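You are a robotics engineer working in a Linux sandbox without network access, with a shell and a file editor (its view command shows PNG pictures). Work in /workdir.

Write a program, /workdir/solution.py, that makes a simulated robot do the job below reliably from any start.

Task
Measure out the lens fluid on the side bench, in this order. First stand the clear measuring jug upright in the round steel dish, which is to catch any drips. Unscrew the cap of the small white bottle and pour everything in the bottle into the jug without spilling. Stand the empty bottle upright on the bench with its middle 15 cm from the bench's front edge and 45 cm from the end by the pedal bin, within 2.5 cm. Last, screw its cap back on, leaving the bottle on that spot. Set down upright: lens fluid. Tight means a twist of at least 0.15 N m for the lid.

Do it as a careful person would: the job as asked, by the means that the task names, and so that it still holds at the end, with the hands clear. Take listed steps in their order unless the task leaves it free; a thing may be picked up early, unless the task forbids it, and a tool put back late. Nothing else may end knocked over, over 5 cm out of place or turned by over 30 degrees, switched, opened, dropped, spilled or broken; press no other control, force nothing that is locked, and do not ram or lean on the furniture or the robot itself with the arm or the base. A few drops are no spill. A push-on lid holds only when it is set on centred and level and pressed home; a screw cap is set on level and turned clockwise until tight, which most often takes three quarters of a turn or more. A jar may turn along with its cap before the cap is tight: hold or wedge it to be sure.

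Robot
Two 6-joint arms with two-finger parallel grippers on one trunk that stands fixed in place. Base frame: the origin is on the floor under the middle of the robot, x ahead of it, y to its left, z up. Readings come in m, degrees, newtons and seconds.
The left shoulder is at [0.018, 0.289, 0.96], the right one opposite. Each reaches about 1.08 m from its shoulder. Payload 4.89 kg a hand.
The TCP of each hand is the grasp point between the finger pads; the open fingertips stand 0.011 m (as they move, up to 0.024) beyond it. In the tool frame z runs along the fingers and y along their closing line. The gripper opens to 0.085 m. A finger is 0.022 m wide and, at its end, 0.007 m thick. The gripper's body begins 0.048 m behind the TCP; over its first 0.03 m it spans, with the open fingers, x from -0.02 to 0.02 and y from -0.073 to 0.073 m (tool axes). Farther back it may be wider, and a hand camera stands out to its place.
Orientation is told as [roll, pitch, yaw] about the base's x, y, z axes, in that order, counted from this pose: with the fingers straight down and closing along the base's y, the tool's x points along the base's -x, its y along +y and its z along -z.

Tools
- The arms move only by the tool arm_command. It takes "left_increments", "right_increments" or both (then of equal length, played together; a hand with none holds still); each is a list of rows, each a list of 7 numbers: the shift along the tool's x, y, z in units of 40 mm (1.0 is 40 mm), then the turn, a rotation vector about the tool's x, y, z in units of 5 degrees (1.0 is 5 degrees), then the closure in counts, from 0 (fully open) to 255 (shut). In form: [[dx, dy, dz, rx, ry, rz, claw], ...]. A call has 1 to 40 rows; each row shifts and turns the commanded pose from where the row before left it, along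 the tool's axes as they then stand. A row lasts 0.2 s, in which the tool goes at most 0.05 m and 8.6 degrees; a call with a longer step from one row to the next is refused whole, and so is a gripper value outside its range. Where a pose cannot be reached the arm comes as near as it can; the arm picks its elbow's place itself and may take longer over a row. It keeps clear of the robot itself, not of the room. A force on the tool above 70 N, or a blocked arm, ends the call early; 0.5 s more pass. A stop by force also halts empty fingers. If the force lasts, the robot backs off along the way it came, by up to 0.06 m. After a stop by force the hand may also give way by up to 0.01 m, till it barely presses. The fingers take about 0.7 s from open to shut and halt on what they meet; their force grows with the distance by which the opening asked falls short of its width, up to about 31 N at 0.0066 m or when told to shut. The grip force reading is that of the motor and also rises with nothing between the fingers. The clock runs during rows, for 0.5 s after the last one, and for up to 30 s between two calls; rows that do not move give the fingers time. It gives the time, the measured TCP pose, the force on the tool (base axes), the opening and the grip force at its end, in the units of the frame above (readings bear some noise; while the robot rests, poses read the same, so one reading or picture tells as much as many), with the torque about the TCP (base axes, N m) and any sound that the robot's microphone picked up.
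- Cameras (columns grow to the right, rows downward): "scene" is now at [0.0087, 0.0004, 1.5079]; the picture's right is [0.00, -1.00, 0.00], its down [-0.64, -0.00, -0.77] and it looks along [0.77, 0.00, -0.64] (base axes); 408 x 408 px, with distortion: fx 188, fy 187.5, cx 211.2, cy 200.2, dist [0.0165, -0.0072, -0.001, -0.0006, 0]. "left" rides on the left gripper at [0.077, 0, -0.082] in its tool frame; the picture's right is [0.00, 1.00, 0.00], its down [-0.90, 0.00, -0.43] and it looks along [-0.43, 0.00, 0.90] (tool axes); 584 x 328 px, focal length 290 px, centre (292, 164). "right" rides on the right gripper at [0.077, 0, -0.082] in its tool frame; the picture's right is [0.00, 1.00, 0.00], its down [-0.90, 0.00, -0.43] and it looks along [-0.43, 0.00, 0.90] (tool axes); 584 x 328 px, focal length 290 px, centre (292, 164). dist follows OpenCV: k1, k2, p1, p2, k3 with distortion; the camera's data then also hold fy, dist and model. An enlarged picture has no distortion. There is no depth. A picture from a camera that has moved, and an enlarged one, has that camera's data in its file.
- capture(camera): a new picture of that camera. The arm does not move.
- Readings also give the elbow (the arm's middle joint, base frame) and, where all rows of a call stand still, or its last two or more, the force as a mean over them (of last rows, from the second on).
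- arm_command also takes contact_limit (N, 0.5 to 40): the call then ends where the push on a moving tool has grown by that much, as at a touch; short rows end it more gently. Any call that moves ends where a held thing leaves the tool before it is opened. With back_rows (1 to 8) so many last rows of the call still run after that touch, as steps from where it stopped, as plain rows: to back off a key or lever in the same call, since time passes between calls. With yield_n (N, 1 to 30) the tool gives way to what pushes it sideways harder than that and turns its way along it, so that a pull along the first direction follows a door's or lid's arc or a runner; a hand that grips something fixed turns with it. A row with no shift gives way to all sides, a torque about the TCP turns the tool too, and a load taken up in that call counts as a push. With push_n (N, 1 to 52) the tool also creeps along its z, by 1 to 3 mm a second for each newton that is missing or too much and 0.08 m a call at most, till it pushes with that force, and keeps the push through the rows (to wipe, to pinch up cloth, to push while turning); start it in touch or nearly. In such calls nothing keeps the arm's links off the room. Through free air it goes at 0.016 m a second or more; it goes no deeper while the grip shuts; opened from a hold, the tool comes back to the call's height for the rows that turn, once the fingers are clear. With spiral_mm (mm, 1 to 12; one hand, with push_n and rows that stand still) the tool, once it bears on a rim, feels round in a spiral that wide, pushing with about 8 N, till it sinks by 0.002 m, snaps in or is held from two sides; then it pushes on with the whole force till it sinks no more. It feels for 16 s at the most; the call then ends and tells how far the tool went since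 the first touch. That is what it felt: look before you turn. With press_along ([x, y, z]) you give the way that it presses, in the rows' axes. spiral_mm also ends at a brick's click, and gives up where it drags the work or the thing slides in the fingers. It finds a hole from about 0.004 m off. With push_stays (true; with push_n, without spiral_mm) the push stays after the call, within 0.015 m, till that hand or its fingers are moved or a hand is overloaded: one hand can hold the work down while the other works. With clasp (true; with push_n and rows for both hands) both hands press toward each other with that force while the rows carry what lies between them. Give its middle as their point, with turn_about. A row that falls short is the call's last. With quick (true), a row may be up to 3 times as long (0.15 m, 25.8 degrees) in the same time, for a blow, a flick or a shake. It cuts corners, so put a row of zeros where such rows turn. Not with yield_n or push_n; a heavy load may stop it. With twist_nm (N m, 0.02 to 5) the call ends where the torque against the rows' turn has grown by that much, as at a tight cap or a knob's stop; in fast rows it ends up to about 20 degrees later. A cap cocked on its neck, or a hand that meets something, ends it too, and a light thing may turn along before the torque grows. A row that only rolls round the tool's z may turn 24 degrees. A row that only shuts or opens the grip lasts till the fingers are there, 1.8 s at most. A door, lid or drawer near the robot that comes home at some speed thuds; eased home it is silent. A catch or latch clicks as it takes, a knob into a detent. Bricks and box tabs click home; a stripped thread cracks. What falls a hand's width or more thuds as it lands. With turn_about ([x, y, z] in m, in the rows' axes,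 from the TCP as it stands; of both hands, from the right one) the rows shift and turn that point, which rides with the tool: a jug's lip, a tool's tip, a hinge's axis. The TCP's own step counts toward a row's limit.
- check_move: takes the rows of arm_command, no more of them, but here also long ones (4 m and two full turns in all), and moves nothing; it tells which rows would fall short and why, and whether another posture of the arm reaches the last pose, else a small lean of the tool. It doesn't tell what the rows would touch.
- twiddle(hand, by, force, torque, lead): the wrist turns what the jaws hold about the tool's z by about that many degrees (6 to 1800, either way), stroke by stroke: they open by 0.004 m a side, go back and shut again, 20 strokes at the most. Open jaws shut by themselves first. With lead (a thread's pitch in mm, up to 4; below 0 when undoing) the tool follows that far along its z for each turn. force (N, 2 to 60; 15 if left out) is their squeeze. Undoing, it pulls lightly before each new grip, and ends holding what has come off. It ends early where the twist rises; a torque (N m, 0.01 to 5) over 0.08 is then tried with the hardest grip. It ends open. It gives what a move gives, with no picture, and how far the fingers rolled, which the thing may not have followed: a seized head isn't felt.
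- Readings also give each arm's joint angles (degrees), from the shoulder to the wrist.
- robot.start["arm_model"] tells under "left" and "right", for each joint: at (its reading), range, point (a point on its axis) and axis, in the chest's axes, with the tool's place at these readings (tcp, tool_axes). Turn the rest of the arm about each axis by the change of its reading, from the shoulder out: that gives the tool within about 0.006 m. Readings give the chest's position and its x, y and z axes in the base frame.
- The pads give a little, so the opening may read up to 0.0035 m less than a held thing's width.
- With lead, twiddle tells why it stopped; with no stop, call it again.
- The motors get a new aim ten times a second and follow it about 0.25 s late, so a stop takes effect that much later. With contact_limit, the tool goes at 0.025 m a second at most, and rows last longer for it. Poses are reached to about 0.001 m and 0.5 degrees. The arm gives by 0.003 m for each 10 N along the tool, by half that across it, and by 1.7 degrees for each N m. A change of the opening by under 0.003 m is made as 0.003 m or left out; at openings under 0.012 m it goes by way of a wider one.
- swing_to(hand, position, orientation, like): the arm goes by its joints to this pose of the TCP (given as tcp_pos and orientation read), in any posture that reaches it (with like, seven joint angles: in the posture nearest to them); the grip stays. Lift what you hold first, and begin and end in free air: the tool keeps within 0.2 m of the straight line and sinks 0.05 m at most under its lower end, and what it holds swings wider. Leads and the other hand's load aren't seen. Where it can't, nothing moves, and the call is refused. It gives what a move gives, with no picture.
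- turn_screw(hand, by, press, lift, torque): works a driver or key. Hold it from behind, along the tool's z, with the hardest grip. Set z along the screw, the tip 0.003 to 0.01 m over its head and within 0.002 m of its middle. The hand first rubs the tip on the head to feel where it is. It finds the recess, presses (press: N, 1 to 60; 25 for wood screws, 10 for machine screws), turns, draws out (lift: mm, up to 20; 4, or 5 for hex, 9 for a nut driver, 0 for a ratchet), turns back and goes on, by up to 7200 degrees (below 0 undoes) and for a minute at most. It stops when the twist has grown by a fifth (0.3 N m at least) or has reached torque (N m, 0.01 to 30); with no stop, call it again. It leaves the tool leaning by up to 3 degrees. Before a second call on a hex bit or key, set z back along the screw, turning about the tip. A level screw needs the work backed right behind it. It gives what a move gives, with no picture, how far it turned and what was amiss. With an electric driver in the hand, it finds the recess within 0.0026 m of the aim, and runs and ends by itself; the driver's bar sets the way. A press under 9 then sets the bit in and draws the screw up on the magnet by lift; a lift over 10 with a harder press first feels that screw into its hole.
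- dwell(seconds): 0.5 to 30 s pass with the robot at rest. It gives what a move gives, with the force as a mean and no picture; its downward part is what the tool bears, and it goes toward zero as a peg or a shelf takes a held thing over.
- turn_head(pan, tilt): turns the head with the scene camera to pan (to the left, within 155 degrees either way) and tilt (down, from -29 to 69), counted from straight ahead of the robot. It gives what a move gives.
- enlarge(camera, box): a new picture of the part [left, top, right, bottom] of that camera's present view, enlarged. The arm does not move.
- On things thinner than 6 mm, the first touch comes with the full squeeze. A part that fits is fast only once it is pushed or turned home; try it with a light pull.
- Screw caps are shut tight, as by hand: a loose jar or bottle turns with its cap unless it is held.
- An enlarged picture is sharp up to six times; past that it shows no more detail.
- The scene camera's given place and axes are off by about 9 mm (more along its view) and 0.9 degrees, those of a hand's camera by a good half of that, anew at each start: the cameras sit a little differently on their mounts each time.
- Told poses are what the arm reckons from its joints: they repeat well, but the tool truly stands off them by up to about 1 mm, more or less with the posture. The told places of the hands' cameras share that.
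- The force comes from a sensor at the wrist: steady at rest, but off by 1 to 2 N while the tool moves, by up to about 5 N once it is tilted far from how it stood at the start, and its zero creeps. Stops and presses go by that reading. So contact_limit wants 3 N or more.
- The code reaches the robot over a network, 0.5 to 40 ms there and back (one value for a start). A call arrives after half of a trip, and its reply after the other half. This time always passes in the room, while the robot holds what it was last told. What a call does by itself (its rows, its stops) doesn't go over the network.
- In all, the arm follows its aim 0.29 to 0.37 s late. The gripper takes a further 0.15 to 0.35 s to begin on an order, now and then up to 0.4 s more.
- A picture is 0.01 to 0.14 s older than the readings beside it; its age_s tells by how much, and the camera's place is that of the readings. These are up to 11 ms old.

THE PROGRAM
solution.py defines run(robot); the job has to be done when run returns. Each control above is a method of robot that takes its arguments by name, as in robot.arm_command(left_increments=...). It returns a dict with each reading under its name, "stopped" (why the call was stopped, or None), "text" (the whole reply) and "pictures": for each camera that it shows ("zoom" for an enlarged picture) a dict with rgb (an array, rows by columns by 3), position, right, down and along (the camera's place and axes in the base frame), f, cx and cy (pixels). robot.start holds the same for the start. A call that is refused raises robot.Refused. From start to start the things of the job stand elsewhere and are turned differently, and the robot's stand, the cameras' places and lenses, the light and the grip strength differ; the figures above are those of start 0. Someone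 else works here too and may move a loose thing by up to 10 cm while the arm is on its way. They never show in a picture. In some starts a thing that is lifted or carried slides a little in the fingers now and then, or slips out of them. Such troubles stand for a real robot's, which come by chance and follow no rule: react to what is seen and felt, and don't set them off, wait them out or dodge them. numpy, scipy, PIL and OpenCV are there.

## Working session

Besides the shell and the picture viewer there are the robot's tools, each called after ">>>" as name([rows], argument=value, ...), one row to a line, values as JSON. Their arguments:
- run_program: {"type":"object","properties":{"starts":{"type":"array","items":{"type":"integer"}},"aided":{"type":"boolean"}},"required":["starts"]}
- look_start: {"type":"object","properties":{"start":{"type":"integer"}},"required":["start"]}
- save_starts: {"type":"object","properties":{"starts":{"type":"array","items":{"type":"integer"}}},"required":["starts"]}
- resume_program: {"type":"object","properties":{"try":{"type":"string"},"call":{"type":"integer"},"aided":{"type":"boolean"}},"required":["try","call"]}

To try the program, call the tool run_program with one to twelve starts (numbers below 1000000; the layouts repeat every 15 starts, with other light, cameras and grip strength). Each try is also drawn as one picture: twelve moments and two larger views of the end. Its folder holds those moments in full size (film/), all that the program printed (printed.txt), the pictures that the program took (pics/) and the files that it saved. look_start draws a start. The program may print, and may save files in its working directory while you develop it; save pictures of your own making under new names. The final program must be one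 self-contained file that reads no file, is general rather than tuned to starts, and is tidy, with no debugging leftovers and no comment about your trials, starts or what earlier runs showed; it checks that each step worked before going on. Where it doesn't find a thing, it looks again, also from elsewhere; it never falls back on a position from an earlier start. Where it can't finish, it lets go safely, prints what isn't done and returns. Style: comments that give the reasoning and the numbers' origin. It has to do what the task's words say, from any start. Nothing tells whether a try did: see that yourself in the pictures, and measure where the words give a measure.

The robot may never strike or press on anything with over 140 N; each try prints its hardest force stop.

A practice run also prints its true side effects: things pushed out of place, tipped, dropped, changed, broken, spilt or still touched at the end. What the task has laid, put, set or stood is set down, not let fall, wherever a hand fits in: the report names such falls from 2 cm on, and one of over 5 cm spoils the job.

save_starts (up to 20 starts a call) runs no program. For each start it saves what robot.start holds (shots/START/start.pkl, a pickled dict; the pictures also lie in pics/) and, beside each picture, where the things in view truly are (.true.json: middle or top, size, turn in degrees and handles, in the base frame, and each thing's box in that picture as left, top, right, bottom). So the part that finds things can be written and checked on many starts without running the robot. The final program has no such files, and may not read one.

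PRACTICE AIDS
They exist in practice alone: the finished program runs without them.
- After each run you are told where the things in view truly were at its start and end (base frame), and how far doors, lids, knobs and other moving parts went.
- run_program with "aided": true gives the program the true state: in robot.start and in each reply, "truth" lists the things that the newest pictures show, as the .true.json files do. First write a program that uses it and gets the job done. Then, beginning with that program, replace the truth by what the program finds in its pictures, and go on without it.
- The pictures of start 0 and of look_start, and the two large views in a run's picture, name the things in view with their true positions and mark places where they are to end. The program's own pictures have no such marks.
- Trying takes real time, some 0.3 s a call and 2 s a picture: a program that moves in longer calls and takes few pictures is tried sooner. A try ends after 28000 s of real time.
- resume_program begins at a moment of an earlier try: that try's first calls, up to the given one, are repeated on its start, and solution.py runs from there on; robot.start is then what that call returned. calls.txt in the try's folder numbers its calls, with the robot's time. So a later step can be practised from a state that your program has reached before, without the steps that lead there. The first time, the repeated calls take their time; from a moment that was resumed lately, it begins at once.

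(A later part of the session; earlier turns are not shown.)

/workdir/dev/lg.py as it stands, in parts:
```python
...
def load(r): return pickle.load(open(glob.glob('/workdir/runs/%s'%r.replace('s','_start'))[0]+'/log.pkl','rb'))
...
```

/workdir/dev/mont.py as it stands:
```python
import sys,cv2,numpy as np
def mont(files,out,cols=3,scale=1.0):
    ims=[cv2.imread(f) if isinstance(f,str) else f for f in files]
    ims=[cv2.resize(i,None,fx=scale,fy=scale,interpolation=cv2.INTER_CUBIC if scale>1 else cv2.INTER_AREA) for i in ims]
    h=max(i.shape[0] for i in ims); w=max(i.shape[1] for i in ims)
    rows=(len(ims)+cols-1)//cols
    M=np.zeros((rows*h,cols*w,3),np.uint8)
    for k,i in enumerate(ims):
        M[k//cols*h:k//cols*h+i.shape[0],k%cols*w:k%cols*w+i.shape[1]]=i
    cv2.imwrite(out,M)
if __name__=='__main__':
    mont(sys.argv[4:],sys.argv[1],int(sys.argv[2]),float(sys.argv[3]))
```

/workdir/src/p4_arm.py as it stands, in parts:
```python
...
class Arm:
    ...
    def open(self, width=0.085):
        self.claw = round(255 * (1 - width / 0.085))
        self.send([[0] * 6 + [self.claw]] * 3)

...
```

```bash
cd /workdir && cat src/p5_job.py
```

```text
# ---------------------------------------------------------------- the job

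class Job:
    """The steps of the job. Each checks its own result, and can be begun anew after a Trouble."""

    def __init__(self, robot):
        self.robot = robot
        readings = dict(robot.start)
        self.left, self.right = Arm(robot, readings, "left"), Arm(robot, readings, "right")
        self.corner = self.bench_heading = None
        self.jug = self.dish = self.bottle = None       # where their feet were last seen
        self.bottle_shape = SHUT_BOTTLE
        self.bottle_in_hand = None                      # its foot and axis in the left tool's frame

    # ---- finding things

    def on_bench(self, from_front, from_end):
        return self.corner + from_front * level(self.bench_heading) + from_end * level(self.bench_heading - 90)

    @property
    def spot(self):
        return self.on_bench(SPOT_FROM_FRONT, SPOT_FROM_END)

    @property
    def work_place(self):
        """Where the bottle is opened: in easy reach of both hands, with room between it and the jug."""
        return self.on_bench(SPOT_FROM_FRONT - 0.06, SPOT_FROM_END - 0.06)

    def measure_bench(self):
        """Find the corner between the front edge and the end by the pedal bin, which is the left one."""
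        self.left.calibrate()
        self.right.calibrate()
        self.park_right()
        for x, y in ((0.45, 0.52), (0.40, 0.70), (0.52, 0.35)):
            self.left.move(np.array([x, y, BENCH_Z + 0.37]), from_above(0))
            corner, heading, quality = find_corner(self.left.look(), (x + 0.12, y - 0.13), 0.14)
            if quality > 0.6:                           # one edge alone gives 0.5 at most
                self.corner, self.bench_heading = corner, heading
                self.jug, self.dish, self.bottle = self.survey(JUG, DISH, SHUT_BOTTLE)
                return
        raise Trouble("the bench's corner is not to be seen")

    def park_right(self):
        """Take the right hand out of the left one's way and out of the scene camera's view of the bench."""
        self.right.rise()
        self.right.move(np.array([0.40, -0.30, BENCH_Z + 0.48]), from_above(0))

    def scene_view(self, centre, radius):
        """The scene camera's enlarged picture of a ball of this radius."""
        whole = View(self.robot.start["pictures"]["scene"])
        half = whole.picture["f"] * radius / ((centre - whole.eye) @ whole.axes[:, 2])
        middle = np.clip(whole.project(centre), half, len(whole.tone) - half)
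        reply = self.robot.enlarge(camera="scene", box=np.r_[middle - half, middle + half].round().tolist())
        return View(reply["pictures"]["zoom"])

    def survey(self, *shapes):
        """Where on the whole bench each shape fits the scene camera's pictures best; good to about 3 cm."""
        centres = [self.on_bench(BENCH_DEPTH / 2, d) for d in np.linspace(0.2, BENCH_LENGTH - 0.2, 4)]
        views = [self.scene_view(centre + 0.05 * Z, 0.27) for centre in centres]
        return [best_of(find_standing(view, shape, centre, 0.22) for view, centre in zip(views, centres))[0]
                for shape in shapes]

    def guesses(self, shape, last):
        """Where to look for a thing: its last place, the scene camera's best match, then all over the bench."""
        yield last
        if not self.right.holding:
            self.park_right()
        yield from self.survey(shape)
        for from_end, from_front in itertools.product(np.arange(0.15, BENCH_LENGTH, 0.2), (0.12, 0.32)):
            yield self.on_bench(from_front, from_end)

    def locate(self, arm, shape, last, heights=(0,)):
        """Find a thing that stands at one of these heights over the bench. Returns its foot and the view."""
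        arm.rise()
        # Leaning the fingers forward lets a hand see places that it cannot get above.
        stances = ([turn(Y, -lean) @ from_above(0) for lean in (0, 15)] if arm is self.right
                   else [from_side(HEADING, PICK_DIP)])
        for guess in self.guesses(shape, last):
            poses = (arm.viewpoint(guess + Z * shape.height, axes) for axes in stances)
            pose = next((pose for pose in poses if arm.reaches([pose])), None)
            if pose is not None:
                arm.move(*pose)
                view = arm.look()
                foot, quality = best_of(find_standing(view, shape, at_height(guess, BENCH_Z + h), STRAY) for h in heights)
                if quality > shape.least:
                    return foot, view
        raise Trouble(f"the {shape.name} is not to be seen standing on the bench")

    @staticmethod
    def sight(arm, shape, near, reach=STRAY):
        """The foot of a thing that should be standing in the hand camera's view."""
        foot, quality = find_standing(arm.look(), shape, near, reach)
        if quality < shape.least:
            raise Trouble(f"the {shape.name} is not where it was")
        return foot

    def close_in(self, arm, shape, foot, axes, stops):
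        """Near a thing by way of stops (counted from its foot), looking at each. Returns its foot.

        Someone may move the thing meanwhile: the hand then backs out and comes in anew.
        """
        stage = 0
        for _ in range(12):
            arm.move(foot + stops[stage], axes, step=0.02)
            before, foot = foot, self.sight(arm, shape, foot)
            if apart(before, foot) < 0.008:             # two views of a thing at rest agree this well
                stage += 1
                if stage == len(stops):
                    return foot
            elif stage:
                arm.move(before + stops[0], axes, step=0.02)
                stage = 0
        raise Trouble(f"the {shape.name} does not keep still")

    # ---- the jug

    def stand_jug(self):
        """Stand the jug in the dish, until a look from above shows it there."""
        self.put_down(self.right)
        self.right.rise()
        self.right.open()
        for _ in range(4):
            self.dish, _ = self.locate(self.right, DISH, self.dish)
            self.jug, view = self.locate(self.right, JUG, self.jug, (0, DISH_FLOOR_H))
            if apart(self.jug, self.dish) < 0.011:      # the dish's floor is this much wider than the jug's foot
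                return
            self.carry_jug(find_spout(view, self.jug)[0])
        raise Trouble("the jug does not come to stand in the dish")

    def plan_pinch(self, spout, lift):
        """Where (from the jug's foot) and with which axes to pinch the wall, so that all the way is in reach."""
        sides = [wrap(spout + sign * angle) for angle in (45, 70, 110, 135) for sign in (1, -1)]    # off spout and handle
        sides.sort(key=lambda side: abs(wrap(side + 150)))                                          # near side first
        for lean, side in itertools.product((0, 20), sides):
            out, ahead = level(side), level(side - np.copysign(90, side))
            # The jug's weight bends the pinch by 4.5 degrees; a wrist leaning out as much lets it hang plumb.
            axes = turn(np.cross(Z, out), 4.5) @ turn(np.cross(ahead, Z), lean) @ from_above(heading_of(ahead))
            pinch = (JUG.radius - 0.001) * out + (JUG.height - 0.01) * Z
            way = [self.jug + lift, self.jug, self.dish + lift, self.dish]
            if self.right.reaches([(p + pinch + 0.01 * X, axes) for p in way]):     # with 1 cm to spare
                return pinch, axes
        raise Trouble("the jug or the dish is out of reach")

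    def carry_jug(self, spout):
        right = self.right
        lift = (DISH.height + 0.02) * Z
        pinch, axes = self.plan_pinch(spout, lift)
        right.open(0.04)
        self.jug = self.close_in(right, JUG, self.jug, axes, [pinch + lift])
        if right.feel(self.jug + pinch, axes):
            raise Trouble("a finger met the jug's rim")
        right.shut_on("jug", 0.0015, 0.008)
        right.move(at_height(self.jug, BENCH_Z) + pinch + lift, axes, step=0.01)
        self.dish = self.close_in(right, DISH, self.dish, axes, [pinch + lift])
        if not right.holding:
            raise Trouble("the jug slipped out of the fingers")
        right.move(self.dish + pinch + lift, axes)
        self.put_down(right)
        self.jug = self.dish + DISH_FLOOR_H * Z
        right.rise()
        right.open()

    @staticmethod
    def put_down(arm):
        """Lower what the hand holds till it stands, and let go of it."""
        if arm.holding:
            arm.feel(at_height(arm.pos, BENCH_Z + 0.02))
            arm.open(min(arm.read("width") + 0.025, 0.085))

    # ---- the bottle

    def turn_left_hand(self):
        """Bring the left hand from pointing down to pointing ahead, in free air."""
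        if self.left.axes[2, 0] < 0.5:
            pos, axes = self.left.viewpoint(self.work_place + SHUT_BOTTLE.height * Z, from_side(HEADING, PICK_DIP))
            angles = Rotation.from_matrix(axes @ from_above(0)).as_euler("xyz", degrees=True)
            # Elbow up and the last joint in mid range: this posture has room for the roll of the pour.
            self.left.readings.update(self.robot.swing_to(
                hand="left", position=(pos + 0.05 * Z).tolist(), orientation=angles.tolist(),
                like=[15, 20, 0, 110, 30, -80, 0]))

    def grip_bottle(self, dip):
        """Shut the left hand on the standing bottle, which is between or just ahead of its fingers."""
        left = self.left
        if left.feel(self.bottle + GRIP * Z - GRIP_SHORT * level(HEADING), from_side(HEADING, dip)):
            raise Trouble("the left hand met something by the bottle")
        left.shut_on("bottle", 0.047, 0.058)
        self.bottle = self.sight(left, self.bottle_shape, self.bottle, 0.02)
        self.bottle_in_hand = (self.bottle - left.pos) @ left.axes, Z @ left.axes

    def fetch_bottle(self):
        self.turn_left_hand()
        self.left.open()
        self.bottle, _ = self.locate(self.left, self.bottle_shape, self.bottle)
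        stops = [0.15 * Z - 0.11 * level(HEADING), 0.075 * Z - 0.065 * level(HEADING)]
        self.bottle = self.close_in(self.left, self.bottle_shape, self.bottle, from_side(HEADING, PICK_DIP), stops)
        self.grip_bottle(PICK_DIP)

    def watch_bottle(self):
        """See how the bottle now sits in the fingers. Returns its foot."""
        left = self.left
        view = left.look()
        foot, axis = (left.axes @ v for v in self.bottle_in_hand)
        foot, axis, quality = find_held(view, self.bottle_shape, left.pos + foot, axis, left.axes, 0.03)
        if not left.holding or quality < self.bottle_shape.least:
            raise Trouble("the bottle has slipped from its place in the fingers")
        self.bottle = at_height(foot, BENCH_Z)
        self.bottle_in_hand = (foot - left.pos) @ left.axes, axis @ left.axes
        return foot

    def upright_at(self, foot, heading=HEADING):
        """The left hand's pose that holds the bottle upright with its foot there."""
        held_foot, held_axis = self.bottle_in_hand
        axes = righting(from_side(heading, 0) @ held_axis) @ from_side(heading, 0)
        return foot - axes @ held_foot, axes

    def carry_bottle(self, place):
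        """Carry the bottle to a place, set it down and let go; short of the place if it slides onto the bench."""
        left, low = self.left, BENCH_Z + 0.025          # this clears the flat things that lie about
        foot = self.watch_bottle()
        height = max(foot[2], low)
        for point in np.linspace(foot, place, int(apart(foot, place) / 0.07) + 2):
            left.move(*self.upright_at(at_height(point, height)), step=0.015)
            foot = self.watch_bottle()
            if foot[2] < BENCH_Z + 0.005:
                break
        if foot[2] > low + 0.01:
            left.move(*self.upright_at(at_height(place, low)), step=0.02)
            self.watch_bottle()
        if not left.feel(*self.upright_at(self.bottle - 0.008 * Z)):
            raise Trouble("the bottle does not come to bear on the bench")
        left.open(0.08)

    def stand_bottle(self, place):
        """Stand the bottle at a place and take a fresh, true hold of it there."""
        if not self.left.holding:
            self.fetch_bottle()
        for _ in range(4):
            self.carry_bottle(place)
            self.bottle = self.sight(self.left, self.bottle_shape, self.bottle, 0.03)
            arrived = apart(self.bottle, place) < SPOT_TOLERANCE / 3
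            self.grip_bottle(WORK_DIP if arrived else PICK_DIP)
            if arrived:
                return
        raise Trouble("the bottle does not come to stand at its place")

    # ---- the cap

    def grip_cap(self, foot, yaw):
        """With the fingers round or just over the cap, centre them on it at this yaw and shut them."""
        self.right.open(0.042)
        self.right.move(at_height(foot, self.right.pos[2]), from_above(yaw))
        if self.right.feel(foot + CAP_GRIP * Z):
            raise Trouble("a finger met the cap's top")
        self.right.shut_on("cap", 0.023, 0.031)

    def twist_cap(self, angle, swing, **options):
        """Turn the cap clockwise (below 0: the other way), following its thread. Returns how far it turned."""
        right = self.right
        before = heading_of(right.axes[:, 0])
        right.move(right.pos - THREAD_PITCH * angle / 360 * Z, turn(Z, -angle) @ right.axes, swing=swing, **options)
        return wrap(before - heading_of(right.axes[:, 0]))

    def unscrew(self):
        right, (first, last) = self.right, CAP_YAWS
        right.rise()
        right.open(0.06)
        right.move(at_height(self.bottle, OVER_JUG_Z), from_above(first))
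        cap = self.sight(right, CAP, self.bottle + CAP_ON_H * Z, 0.01)
        for stroke in range(6):
            self.grip_cap(cap + min(stroke, 2) * (last - first) / 360 * THREAD_PITCH * Z, first)
            self.twist_cap(first - last, 8)
            # The thread is three quarters of a turn long: from the third stroke on, a light pull tells if it is off.
            if stroke >= 2 and not right.feel(right.pos + 0.022 * Z):
                right.rise()
                self.bottle = self.sight(self.left, OPEN_BOTTLE, self.bottle, 0.02)
                self.bottle_shape = OPEN_BOTTLE
                return
        raise Trouble("the cap does not come off")

    def open_bottle(self):
        self.right.open(0.06)
        self.park_right()
        self.stand_bottle(self.work_place)
        self.unscrew()

    def seat_cap(self):
        """Set the held cap on the neck, level and down to the start of the thread."""
        right, axes = self.right, from_above(CAP_YAWS[1])
        view = right.look()
        foot, axis, quality = find_held(view, CAP, right.pos - CAP_GRIP * Z, Z, right.axes, 0.012)
        foot, axis = (foot - right.pos) @ right.axes, axis @ right.axes
        right.move(at_height(self.bottle, OVER_JUG_Z), axes)
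        if tilt_of(axes @ axis) > 4:
            axes = righting(axes @ axis) @ axes
        mouth = self.bottle + OPEN_BOTTLE.height * Z - axes @ foot
        right.move(mouth + 0.008 * Z, axes, step=0.01)
        right.rest()
        right.move(mouth - 0.02 * Z, axes, step=0.002, contact_limit=TOUCH_N)
        # Seated, the cap reaches 13 mm down over the neck; much less means that it rides on the rim.
        if right.pos[2] > mouth[2] - 0.008:
            right.send([[0] * 6 + [255]] * 5, push_n=6, spiral_mm=6)
        if right.pos[2] > mouth[2] - 0.008:
            right.rise()
            raise Trouble("the cap does not go over the neck")
        self.bottle_shape = SHUT_BOTTLE

    def screw_cap(self):
        right, (last, first) = self.right, CAP_YAWS
        turned, tight = 0, False
        for stroke in range(5):
            if stroke:
                right.open(0.042)
                self.grip_cap(at_height(right.pos, BENCH_Z + CAP_ON_H + 0.001), first)
            turned += self.twist_cap(first - last, 6, twist_nm=TIGHT_NM)
            if right.readings["stopped"]:
                turned += self.twist_cap(35, 1.5, twist_nm=2 * TIGHT_NM)
                tight = "torque" in (right.readings["stopped"] or "")
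                if tight:
                    break
        right.open(0.042)
        right.rise()
        print(f"cap: turned {turned:.0f} degrees")
        if turned < 200 or not tight:
            raise Trouble("the cap did not run down its thread and tighten")

    def close_bottle(self):
        if self.bottle_shape is SHUT_BOTTLE:
            self.unscrew()
        self.seat_cap()
        self.screw_cap()

    # ---- the pour

    def pour_pose(self, tilt, heading):
        """The left hand's pose with the bottle rolled to the right by tilt, its mouth as low over the jug as is safe."""
        foot, axis = self.bottle_in_hand
        mouth = foot + OPEN_BOTTLE.height * axis
        axes = turn(level(heading), tilt) @ self.upright_at(self.jug, heading)[1]
        # The stream is thrown some 2 cm on, so the mouth stays that far short of the jug's middle.
        short = np.interp(tilt, [0, 40, 90, 150], [0.07, 0.025, 0.02, 0.005])
        pos = self.jug + JUG.height * Z + short * level(heading + 90) - 0.012 * level(heading) - axes @ mouth
        # Corners of the pads, the knuckles and the camera, in tool axes, and of a box round the bottle's body.
        boxes = [((-0.011, 0.011), (-0.042, 0.042), (-0.017, 0.02)), ((-0.02, 0.02), (-0.06, 0.06), (-0.025,)),
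                 ((-0.02, 0.02), (-0.07, 0.07), (-0.05, -0.08)), ((-0.05, 0.098), (-0.02, 0.02), (-0.082, -0.12))]
        corners = [np.array(corner) for box in boxes for corner in itertools.product(*box)]
        corners += [foot + h * axis + y * Y for h in (0, 0.065) for y in (-0.027, 0.027)]
        corners = pos + np.array(corners) @ axes.T
        # Over the jug and its handle all stays 15 mm above the rim; farther out it may hang lower.
        floor = pos[2] + (axes @ mouth)[2] + 0.015 - np.maximum(apart(corners, self.jug) - JUG_HANDLE_R - 0.01, 0)
        return pos + max((floor - corners[:, 2]).max(), 0.04) * Z, axes

    def pour(self):
        left = self.left
        if not left.holding or apart(self.bottle, self.work_place) > 0.02:
            self.stand_bottle(self.work_place)
        self.jug, _ = self.locate(self.right, JUG, self.jug, (DISH_FLOOR_H,))
        # The bottle hides the jug from the left camera, so the right one watches it from 25 cm aside.
        self.right.move(at_height(self.jug + 0.25 * level(-110), EYE_Z - 0.06), turn(Z, 70) @ turn(Y, -30) @ from_above(0))
        for height in (0.025, 0.18):
            left.move(*self.upright_at(self.bottle + height * Z), step=0.015)
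            self.watch_bottle()
        tilts = np.arange(0, 151, 10)                   # past 126 degrees the shoulder holds nothing back
        heading = next((h for h in (HEADING, HEADING + 12, HEADING - 12)
                        if left.reaches([self.pour_pose(tilt, h) for tilt in tilts])), None)
        if heading is None:
            raise Trouble("the jug is out of the left hand's reach")
        left.move(*self.pour_pose(0, heading), step=0.015)
        if apart(self.sight(self.right, JUG, self.jug, 0.03), self.jug) > 0.015:
            raise Trouble("the jug has been moved")
        full = left.rest(1)[2]
        for part in np.split(tilts[1:], 5):
            self.watch_bottle()
            left.follow([self.pour_pose(tilt, heading) for tilt in part], swing=2.1)
        left.rest(3)
        left.follow([self.pour_pose(tilt, heading) for tilt in tilts[-2::-1]], swing=5.1)
        print(f"poured: {left.rest(1)[2] - full:.2f} N")

    # ---- the end

    def place_bottle(self):
        self.stand_bottle(self.spot)

    def withdraw(self):
        self.park_right()
        self.left.open()
        self.bottle, _ = self.locate(self.left, SHUT_BOTTLE, self.bottle)
        print(f"bottle: {1000 * apart(self.bottle, self.spot):.0f} mm from its spot")


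def run(robot):
    job = Job(robot)
    steps = [("measure the bench", job.measure_bench),
             ("stand the jug in the dish", job.stand_jug),
             ("unscrew the cap", job.open_bottle),
             ("pour the fluid into the jug", job.pour),
             ("stand the bottle on its spot", job.place_bottle),
             ("screw the cap on", job.close_bottle),
             ("leave the bottle on its spot, with the hands clear", job.withdraw)]
    for index, (name, step) in enumerate(steps):
        for _ in range(3):
            try:
                step()
                break
            except (Trouble, robot.Refused) as trouble:
                print(f"{name}: {trouble}")
        else:
            print("NOT DONE:", "; ".join(name for name, _ in steps[index:]))
            return
```

```bash
cd /workdir && cat dev/hook.py dev/sub.py dev/tg.sh dev/lg.py; ls; ls dev; ls tries | tail -30
```

```text
# ================= dev hook =================
import pickle, sys as _sys, time as _time
_N={'measuring jug':'jug','steel parts dish':'dish','lens fluid bottle':'bottle','lid':'cap'}
_LOG=[]; _S={}
def _who():
    f=_sys._getframe(2); o=[]
    while f:
        if f.f_code.co_name in Job.__dict__ and f.f_code.co_name!='__init__': o.append(f.f_code.co_name)
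        f=f.f_back
    return '/'.join(o[::-1][-3:])
class _Spy:
    def __init__(s,r): s.r=r; s.start=r.start; s.Refused=r.Refused; s.T={}; s.age={}; s.t=0; s.f=open('trace.txt','w'); s.note('start',r.start,''); s.last=r.start
    def note(s,n,l,who):
        o=''; s.t=l.get('time',s.t)
        for t in l.get('truth') or []:
            if t['name']=='side bench': s.T['bench']=t
            if t['name'] not in _N: continue
            k=_N[t['name']]; old=s.T.get('o'+k); s.T[k]=t; s.age[k]=s.t
            if not old or (np.linalg.norm(np.subtract(old['centre'],t['centre']))>0.0015 or abs(old.get('tilt',0)-t.get('tilt',0))>1): s.T['o'+k]=t; o+=' | %s %s y%s t%s'%(k,t['centre'],t.get('yaw'),t.get('tilt'))
        if 'time' in l:
            s.last=l
            extra=[x for x in l['text'].split('\n') if 'sound' in x or 'hear' in x]
            print(who,n[:5],l['time'],'L',l['left_tcp_pos'],l['left_width'],l['left_force'],'R',l['right_tcp_pos'],l['right_orientation'][2],l['right_width'],l['right_force'],l['right_moment'][2],o,(l['stopped'] or ''),*extra,file=s.f,flush=True)
        elif n=='check_move' and 'short' in l['text']: print(who,l['text'],file=s.f,flush=True)
        elif o: print(who,'pic',o,file=s.f,flush=True)
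    def __getattr__(s,n):
        def f(**k):
            l=getattr(s.r,n)(**k); s.note(n,l,_who()); return l
        return f
def _tf(n):
    t=_S['spy'].T.get(n.split()[-1])
    if t is None: return None
    p=np.array(t['centre'])-Z*t['size'][2]/2
    return p-0.013*level(t['yaw']) if n=='jug' else p
def _wrap(fn):
    def g(view,*a):
        r=fn(view,*a); spy=_S['spy']; n=fn.__name__; name=a[0].name if isinstance(a[0],Shape) else ''; err=None; more=''
        if n=='find_corner' and 'bench' in spy.T: err=r[0]-(np.array(spy.T['bench']['top'])+[-.23,.65,0]); more='hd %.2f'%r[1]
        elif n=='find_standing' and _tf(name) is not None: err=r[0]-_tf(name)
        elif n=='find_held':
            more='tilt %.1f'%tilt_of(r[1]); t=spy.T.get(name.split()[-1])
            if t: err=r[0]+r[1]*t['size'][2]/2-t['centre']; more+='/%s'%t['tilt']
        elif n=='find_spout': more='spout %.0f'%r[0]+(' err %.0f'%wrap(r[0]-180-spy.T['jug']['yaw']) if 'jug' in spy.T else '')
        print('   #%d'%len(_LOG),_who(),n,name,'q %.2f'%r[-1],np.round(r[0],4),'err',None if err is None else (err*1000).round(1),more,file=spy.f,flush=True)
        _LOG.append(dict(fn=n,who=_who(),pic=view.picture,eye=view.eye,axes=view.axes,name=name,args=a[1:] if name else a,res=r,err=err,T=dict(spy.T),age={k:spy.t-v for k,v in spy.age.items()},t=spy.t,state={k:v for k,v in spy.last.items() if k not in('pictures','text','arm_model','truth')}))
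        return r
    return g
find_corner,find_standing,find_held,find_spout=map(_wrap,(find_corner,find_standing,find_held,find_spout))
_run=run
def run(robot):
    _S['spy']=_Spy(robot); _LOG.clear()
    try: _run(_S['spy'])
    finally: pickle.dump(_LOG,open('log.pkl','wb'))
def sub(f,*pairs):
    f='/workdir/src/'+f; s=open(f).read()
    for p in pairs:
        assert s.count(p[0])==1,(f,p[0],s.count(p[0]))
        if len(p)==2: s=s.replace(*p)
        else:
            a=s.index(p[0]); b=s.index(p[1],a) if p[1] else len(s); s=s[:a]+p[2]+s[b:]
    open(f,'w').write(s)
#!/bin/bash
# tg.sh run side grep-args...
r=$1; s=$2; shift; shift
grep -E "$@" /workdir/runs/${r/s/_start}/trace.txt | if [ $s = R ]; then sed -E 's/ L \[[^R]*R / /'; elif [ $s = L ]; then sed -E 's/ R \[[^]]*\][^]]*\] [-0-9.]*//'; else cat; fi | sed -E 's/find_//; s/^( *#[0-9]+ )?([a-z_]+\/)?([a-z_]+\/[a-z_]+)/\1\3/; s/; the commanded.*//; s/stopped in //; s/the force on the tool changed.*/touch/' | cut -c1-${W:-190}
# usage: lg.py cols scale run:sel,sel ...   (sel = index or substring of who)
from lib import *
SH={s.name:s for s in(DISH,JUG,CAP,SHUT_BOTTLE,OPEN_BOTTLE)}
def load(r): return pickle.load(open(glob.glob('/workdir/runs/%s'%r.replace('s','_start'))[0]+'/log.pkl','rb'))
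def render(e,label,k=1):
    v=View(e['pic'],e['eye'],e['axes']); r=e['res']
    if e['fn']=='find_standing': im=draw(v,SH[e['name']],r[0],k=k)
    elif e['fn']=='find_held': im=draw(v,SH[e['name']],r[0],r[1],k=k)
    else: im=cv2.resize(e['pic']['rgb'][...,::-1],None,fx=k,fy=k)
    cv2.putText(im,'%s q%.2f'%(label,r[-1]),(4,16),0,0.5,(0,255,255),1); return im[:int(328*k)] if im.shape[1]>im.shape[0] else cv2.resize(im,(int(328*k),)*2)
if __name__=='__main__':
    out=[]
    for a in sys.argv[3:]:
        r,sel=a.split(':'); sel=sel.split(',')
        for i,e in enumerate(load(r)):
            if any(str(i)==s if s.isdigit() else s in e['who'] for s in sel): out.append(render(e,'%s #%d %s'%(r,i,e['who'][-22:]),float(sys.argv[2])))
    mont(out,'/workdir/v/a.png',int(sys.argv[1]),1)
dev
mk.sh
pics
runs
shots
solution.py
src
start0
v
base.py
e1.py
e2.py
e3.py
e4.py
e5.py
e6.py
e7.py
hook.py
lg.py
lib.py
lv.py
mont.py
sub.py
t1.py
t10.py
t11.py
t12.py
t13.py
t2.py
t3.py
t4.py
t5.py
t6.py
t7.py
t8.py
t9.py
tg.sh
tr.pyls: cannot access 'tries': No such file or directory
```

```bash
cd /workdir && ls runs | tr '\n' ' '; ls runs/016_start24 runs/016_start17; for r in 015_start12 015_start11 016_start24 016_start17 016_start31; do echo == $r; cat runs/$r/printed.txt | cut -c1-250 | tail -12; done
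```

```text
002_start2 003_start0 004_start0 005_start0 006_start0 007_start0 008_start0 009_start0 010_start0 011_start1 011_start2 011_start3 011_start4 011_start5 011_start6 011_start7 011_start8 012_start10 012_start11 012_start12 012_start13 012_start14 012_start15 012_start16 012_start17 012_start18 012_start9 013_start0 014_start0 015_start1 015_start11 015_start12 015_start14 015_start2 015_start4 015_start7 015_start8 016_start16 016_start17 016_start18 016_start20 016_start21 016_start24 016_start25 016_start28 016_start30 016_start31 016_start32 016_start33 runs/016_start17:
calls.txt
film
film.png
log.pkl
pics
printed.txt
solution.py
trace.txt

runs/016_start24:
calls.txt
film
film.png
log.pkl
pics
printed.txt
solution.py
trace.txt
== 015_start12
stand the jug in the dish: stopped in row 8 (right hand): the held thing left the tool; the commanded pose is now the measured one
poured: 0.99 N
cap: turned 271 degrees
bottle: 7 mm from its spot
== 015_start11
poured: 0.93 N
stand the bottle on its spot: stopped in row 6 (left hand): the held thing left the tool; the commanded pose is now the measured one
stand the bottle on its spot: the bottle has slipped from its place in the fingers
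stand the bottle on its spot: the open bottle does not keep still
NOT DONE: stand the bottle on its spot; screw the cap on; leave the bottle on its spot, with the hands clear
== 016_start24
stand the jug in the dish: stopped in row 5 (right hand): the held thing left the tool; the commanded pose is now the measured one
poured: 0.52 N
cap: turned 272 degrees
bottle: 2 mm from its spot
== 016_start17
pour the fluid into the jug: the jug is not where it was
pour the fluid into the jug: the jug is out of the left hand's reach
pour the fluid into the jug: stopped in row 8 (right hand): the held thing left the tool; the commanded pose is now the measured one
NOT DONE: pour the fluid into the jug; stand the bottle on its spot; screw the cap on; leave the bottle on its spot, with the hands clear
== 016_start31
pour the fluid into the jug: stopped in row 11 (right hand): the held thing left the tool; the commanded pose is now the measured one
poured: 0.54 N
screw the cap on: the cap does not go over the neck
screw the cap on: the cap does not go over the neck
screw the cap on: the cap does not go over the neck
NOT DONE: screw the cap on; leave the bottle on its spot, with the hands clear
```

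```bash
cd /workdir && for r in 016s17 016s31; do echo == $r; W=260 dev/tg.sh $r R -B7 -A1 "left the tool"; done; for r in 016s24 015s12; do echo == $r; W=260 dev/tg.sh $r R -B5 -A1 "left the tool"; done;  W=260 dev/tg.sh 015s11 L -B5 -A1 "left the tool"
```

```text
== 016s17
pour arm_c 204.1 [0.7975, -0.3506, 1.1291] 69.8 0.0276 [-0.8, 0.8, 0.2] -0.11  | bottle [0.683, 0.058, 1.084] y138.0 t1 
pour/watch_bottle dwell 205.1 [0.7975, -0.3506, 1.1291] 69.8 0.0276 [-0.9, 1.0, -0.1] -0.12  
   #43 pour/watch_bottle held open bottle q 0.52 [0.6832 0.0568 1.0295] err [0.3 0.1 0.5] tilt 0.3/1
pour left hand would fall short: row 2, 3, 4, 5 (row 2: joint 3 at its end (1 is at the shoulder); short by 0.005 m and 0.0 degrees; another posture of the arm reaches the last pose)
pour left hand would fall short: row 3, 4, 5, 6, 7, 8 (row 3: joint 3 at its end (1 is at the shoulder); short by 0.005 m and 6.0 degrees; another posture of the arm reaches the last pose)
pour left hand would fall short: row 2, 3, 4, 5, 6 (row 2: joint 3 at its end (1 is at the shoulder); short by 0.023 m and 1.0 degrees; another posture of the arm reaches the last pose)
pour/locate right hand would fall short: row 2 (row 2: joint 3 at its end (1 is at the shoulder); short by 0.033 m and 10.0 degrees; no clear posture reaches the last pose from here; it does with the tool turned by [21.0, -21.0, 0.0] degrees about the base axe
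pour/locate arm_c 208.2 [0.8153, -0.1929, 1.132] 21.2 0.0 [0.0, 0.8, 0.5] -0.05  row 8 (right hand): the held thing left the tool
== 016s31
open_bottle/unscrew arm_c 157.8 [0.7277, 0.0651, 0.9956] 29.7 0.0273 [0.1, -0.1, -0.3] 0.0  | cap [0.729, 0.066, 0.98] y-151.0 t0 
open_bottle/unscrew arm_c 159.3 [0.7277, 0.0651, 1.0494] 29.7 0.0273 [0.1, -0.1, -0.2] -0.01  | cap [0.729, 0.066, 1.034] y-151.0 t0 
unscrew/sight dwell 160.3 [0.7278, 0.0651, 1.0496] 29.7 0.0273 [-0.1, -0.1, -0.2] -0.01  
   #36 unscrew/sight standing open bottle q 0.78 [0.7297 0.0642 0.85  ] err [0.7 0.2 0. ] 
pour/locate arm_c 162.9 [0.7358, -0.1571, 1.1001] 0.4 0.0273 [0.6, 0.4, 0.0] 0.0  | cap [0.738, -0.157, 1.085] y180.0 t0 
pour/locate dwell 163.9 [0.7362, -0.1572, 1.1003] 0.4 0.0273 [0.5, 0.3, 0.2] -0.02  
   #37 pour/locate standing jug q 0.53 [ 0.7412 -0.1583  0.864 ] err [ 0.3 -0.2  0.5] 
pour arm_c 166.8 [0.6591, -0.3829, 1.1294] 66.6 0.0 [-0.6, 0.6, 0.0] -0.12  row 11 (right hand): the held thing left the tool
pour/locate arm_c 169.7 [0.7343, -0.1572, 1.1005] 0.1 0.0 [0.0, 0.5, 0.4] -0.01  
== 016s24
close_in/sight dwell 25.7 [0.6846, -0.4279, 1.0477] -33.1 0.0403 [0.4, -0.3, 0.0] 0.0  
   #17 close_in/sight standing jug q 0.60 [ 0.7157 -0.3794  0.85  ] err [-0.5  0.7  0.5] 
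stand_jug/carry_jug arm_c 29.9 [0.6848, -0.4279, 0.9851] -33.1 0.0403 [-0.2, 0.1, 0.0] -0.01  
stand_jug/carry_jug arm_c 31.8 [0.6848, -0.4279, 0.9849] -33.1 0.0048 [-1.0, 0.0, 0.7] 0.01  | jug [0.731, -0.38, 0.923] y7.0 t0 
stand_jug/carry_jug arm_c 33.9 [0.684, -0.427, 1.0464] -33.1 0.0048 [-0.7, -0.7, -2.2] -0.01  | jug [0.731, -0.379, 0.984] y7.0 t1 
carry_jug/close_in arm_c 35.2 [0.7207, -0.3588, 1.0477] -33.2 0.0 [-0.5, -0.1, 0.1] 0.0  | jug [0.786, -0.377, 0.923] y-32.0 t2 row 5 (right hand): the held thing left the tool
stand_jug arm_c 37.4 [0.7209, -0.3585, 1.0476] -33.2 0.0853 [-0.6, -0.1, 0.0] 0.0  | jug [0.785, -0.377, 0.922] y-30.0 t0 
== 015s12
close_in/sight dwell 21.9 [0.6617, -0.4149, 1.0468] -40.9 0.0404 [0.2, 0.0, 0.2] 0.01  
   #13 close_in/sight standing jug q 0.43 [ 0.6992 -0.3705  0.85  ] err [ 1.2 -0.5  0.5] 
stand_jug/carry_jug arm_c 25.9 [0.662, -0.4149, 0.9844] -40.9 0.0404 [-0.2, -0.3, 0.1] 0.02  
stand_jug/carry_jug arm_c 27.8 [0.662, -0.4149, 0.9845] -40.9 0.0048 [0.5, -0.2, -0.1] 0.03  
stand_jug/carry_jug arm_c 29.9 [0.6619, -0.4141, 1.0467] -40.9 0.0048 [0.2, -0.5, -1.7] 0.0  | jug [0.685, -0.371, 0.985] y179.0 t0 
carry_jug/close_in arm_c 32.0 [0.7048, -0.2784, 1.0472] -41.0 0.0 [-0.4, -0.7, -0.2] -0.01  | jug [0.74, -0.272, 0.926] y179.0 t5 row 8 (right hand): the held thing left the tool
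stand_jug arm_c 34.3 [0.7048, -0.2781, 1.0472] -40.9 0.0853 [-0.4, -0.6, -0.5] -0.01  | jug [0.74, -0.269, 0.922] y157.0 t0 
carry_bottle/watch_bottle dwell 202.7 L [0.7101, -0.051, 1.0694] 0.0528 [-2.3, 2.5, -2.3]  
   #45 carry_bottle/watch_bottle held open bottle q 0.42 [ 0.7142 -0.053   1.0235] err [ 0.5  0.2 -1.5] tilt 0.7/2
stand_bottle/carry_bottle arm_c 204.5 L [0.7394, -0.0009, 1.0694] 0.0528 [-2.4, 2.0, -1.6]  | bottle [0.743, -0.003, 1.08] y-19.0 t2 
carry_bottle/watch_bottle dwell 205.5 L [0.7394, -0.0012, 1.0691] 0.0528 [-2.1, 1.9, -1.7]  
   #46 carry_bottle/watch_bottle held open bottle q 0.42 [ 0.7428 -0.0029  1.0228] err [-0.   0.  -2.2] tilt 0.2/2
stand_bottle/carry_bottle arm_c 207.3 L [0.7388, -0.0012, 0.976] 0.0209 [-1.9, 2.3, -1.4]  | bottle [0.649, -0.032, 0.877] y-75.0 t90 row 6 (left hand): the held thing left the tool
carry_bottle/watch_bottle dwell 208.3 L [0.739, -0.0012, 0.9759] 0.0 [-1.8, 2.9, -1.2]  
```

```bash
cd /workdir && cat dev/lib.py | head -40; python - <<'E'
import json,glob,numpy as np
for s in range(15):
    f=glob.glob('shots/%d/**/*scene*.true.json'%s,recursive=True)[0]
    T=json.load(open(f)); T=T if isinstance(T,list) else T.get('things',T)
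    b=[t for t in T if t['name']=='side bench'][0]; sp=np.array(b['top'])+[-.08,.2,0]
    o=[]
    for t in T:
        if 'centre' in t:
            d=np.array(t['centre'])-sp
            if abs(d[0])<.35 and -.2<d[1]<.45 and 0<d[2]<.2 and t['name'] not in('lid',): o.append('%s(%.3f,%.3f)%s'%(t['name'][:6],d[0],d[1],(t['size'],t.get('yaw')) if s<2 else ''))
    print(s,sp[:2].round(2),*o)
E
ls runs/016_start24/film
```

```text
import glob,pickle,time,sys
sys.path.insert(0,'/workdir/dev')
from mont import mont
for _f in sorted(glob.glob('/workdir/src/p*.py')): exec(compile(open(_f).read(),_f,'exec'))
np.set_printoptions(precision=4,suppress=True,linewidth=200)
def thing(tr,name):
    for t in tr or []:
        if t['name']==name: return t
def Rof(rpy): return Rotation.from_euler('xyz',rpy,degrees=True).as_matrix()@np.diag([-1.,1,-1])
def draw(view,shape,foot,axis=Z,k=2,crop=None,im=None,col=(0,0,255)):
    if im is None: im=cv2.resize(view.picture['rgb'][...,::-1],None,fx=k,fy=k,interpolation=cv2.INTER_CUBIC)
    A=[]
    for kind,p,n in shape.outline(view.eye,np.array([foot]),np.array([axis])):
        uv=(view.project(p)[0]+0.5)*k-0.5; A+=list(uv)
        for u in uv: cv2.circle(im,tuple(int(v) for v in np.clip(u*16,-1e6,1e6)),14,col,-1,cv2.LINE_AA,4)
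    if crop:
        c=(np.min(A,0)+np.max(A,0))/2; x=int(np.clip(c[0]-crop[0]/2,0,max(0,im.shape[1]-crop[0]))); y=int(np.clip(c[1]-crop[1]/2,0,max(0,im.shape[0]-crop[1])))
        im=im[y:y+crop[1],x:x+crop[0]].copy()
    return im
def tfoot(tr,n):
    t=thing(tr,{'jug':'measuring jug','dish':'steel parts dish','bottle':'lens fluid bottle','open bottle':'lens fluid bottle','cap':'lid'}[n])
    if t is None: return None
    p=np.array(t['centre'])-Z*t['size'][2]/2
    return p-0.013*level(t['yaw']) if n=='jug' else p
0 [0.74 0.  ] steel (0.078,-0.135)([0.15, 0.146, 0.042], -79.0) lens f(-0.115,0.095)([0.054, 0.054, 0.11], 119.0)
1 [0.79 0.  ] steel (-0.046,-0.158)([0.15, 0.146, 0.042], 87.0) lens f(-0.106,0.101)([0.054, 0.054, 0.11], -138.0)
2 [0.74 0.  ] steel (0.141,-0.115) lens f(0.106,0.236)
3 [0.74 0.  ] steel (0.106,-0.144) lens f(-0.085,0.014)
4 [ 0.74 -0.05] steel (-0.040,-0.158) lens f(-0.049,0.061)
5 [0.74 0.  ] steel (-0.050,-0.162) lens f(-0.098,0.249)
6 [0.74 0.  ] steel (-0.024,-0.174) lens f(-0.033,-0.014)
7 [0.74 0.  ] steel (0.076,-0.139) lens f(-0.006,0.041)
8 [ 0.74 -0.05] steel (-0.069,-0.145) lens f(0.036,0.028)
9 [0.74 0.  ] steel (0.100,-0.140) lens f(0.010,0.055)
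10 [0.79 0.  ] steel (0.010,-0.147) lens f(-0.093,0.198)
11 [0.74 0.  ] steel (-0.077,-0.171) lens f(-0.092,0.260)
12 [0.74 0.  ] steel (0.033,-0.133) lens f(0.047,0.018)
13 [0.69 0.  ] steel (-0.055,-0.161) lens f(-0.125,0.066)
14 [0.79 0.  ] steel (0.019,-0.173) lens f(0.079,-0.015)
00_0s.png
01_17s.png
02_41s.png
03_63s.png
04_79s.png
05_106s.png
06_125s.png
07_158s.png
08_186s.png
09_221s.png
10_279s.png
11_331s.png
```

View /workdir/runs/016_start24/film.png

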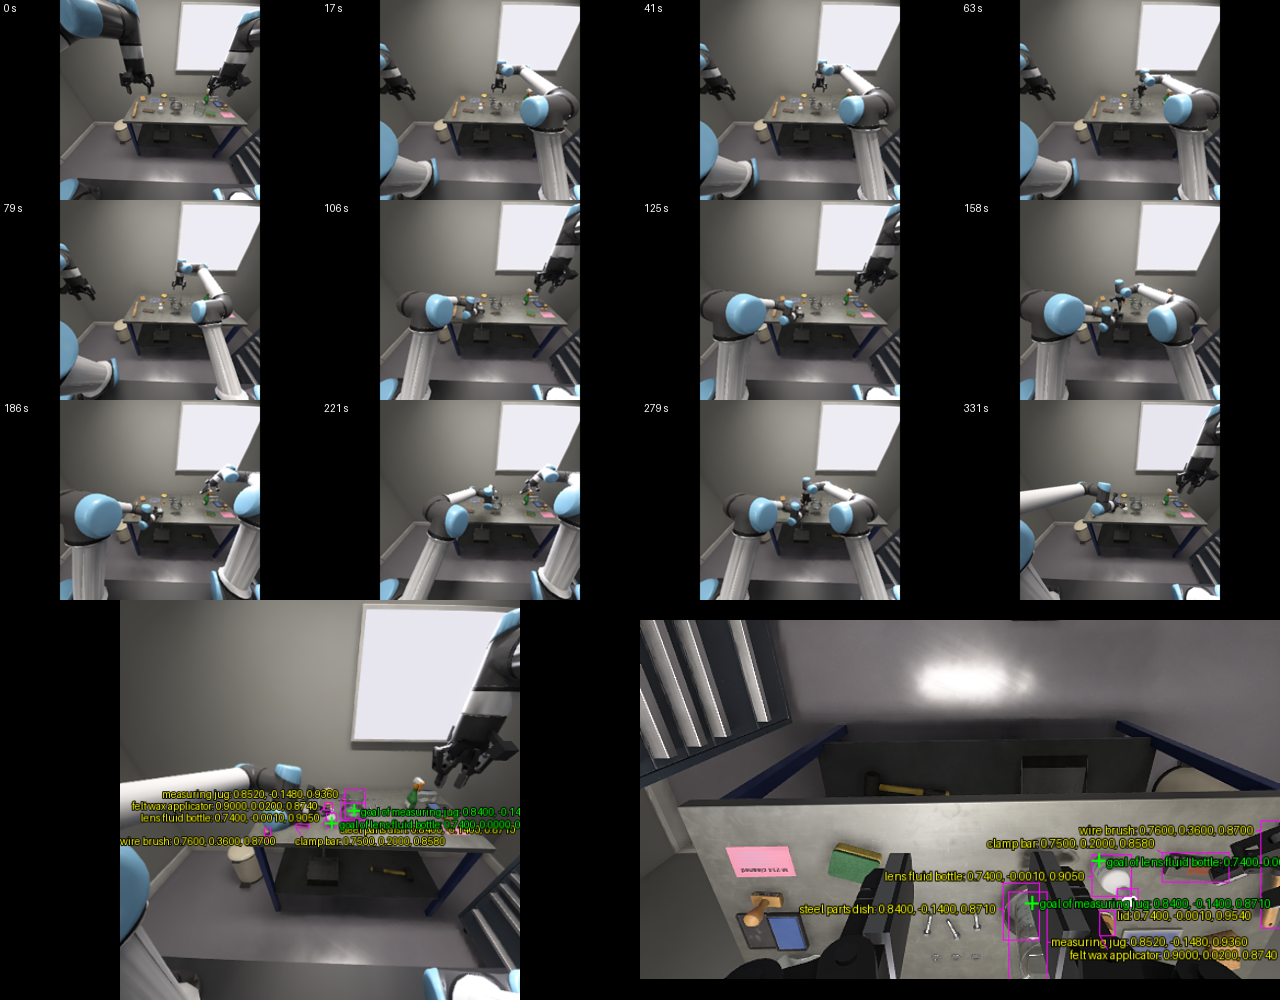

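```bash
cd /workdir/dev && grep -E "^ +#" ../runs/016_start24/trace.txt | awk '{print $1,$2,$4}' | sed -n '1,1p;3,4p;28,48p' | tr '\n' ';'; python lg.py 3 0.9 016s24:0,2,fetch_bottle,unscrew,grip_bottle
```

```text
#0 measure_bench q;#2 measure_bench/survey jug;#3 measure_bench/survey jug;#27 stand_bottle/fetch_bottle/locate bottle;#28 fetch_bottle/close_in/sight bottle;#29 fetch_bottle/close_in/sight bottle;#30 fetch_bottle/grip_bottle/sight bottle;#31 stand_bottle/carry_bottle/watch_bottle bottle;#32 stand_bottle/carry_bottle/watch_bottle bottle;#33 stand_bottle/carry_bottle/watch_bottle bottle;#34 stand_bottle/carry_bottle/watch_bottle bottle;#35 open_bottle/stand_bottle/sight bottle;#36 stand_bottle/grip_bottle/sight bottle;#37 open_bottle/unscrew/sight cap;#38 open_bottle/unscrew/sight open;#39 pour/locate jug;#40 pour/watch_bottle open;#41 pour/watch_bottle open;#42 pour/sight jug;#43 pour/watch_bottle open;#44 pour/watch_bottle open;#45 pour/watch_bottle open;#46 pour/watch_bottle open;#47 pour/watch_bottle open;
```

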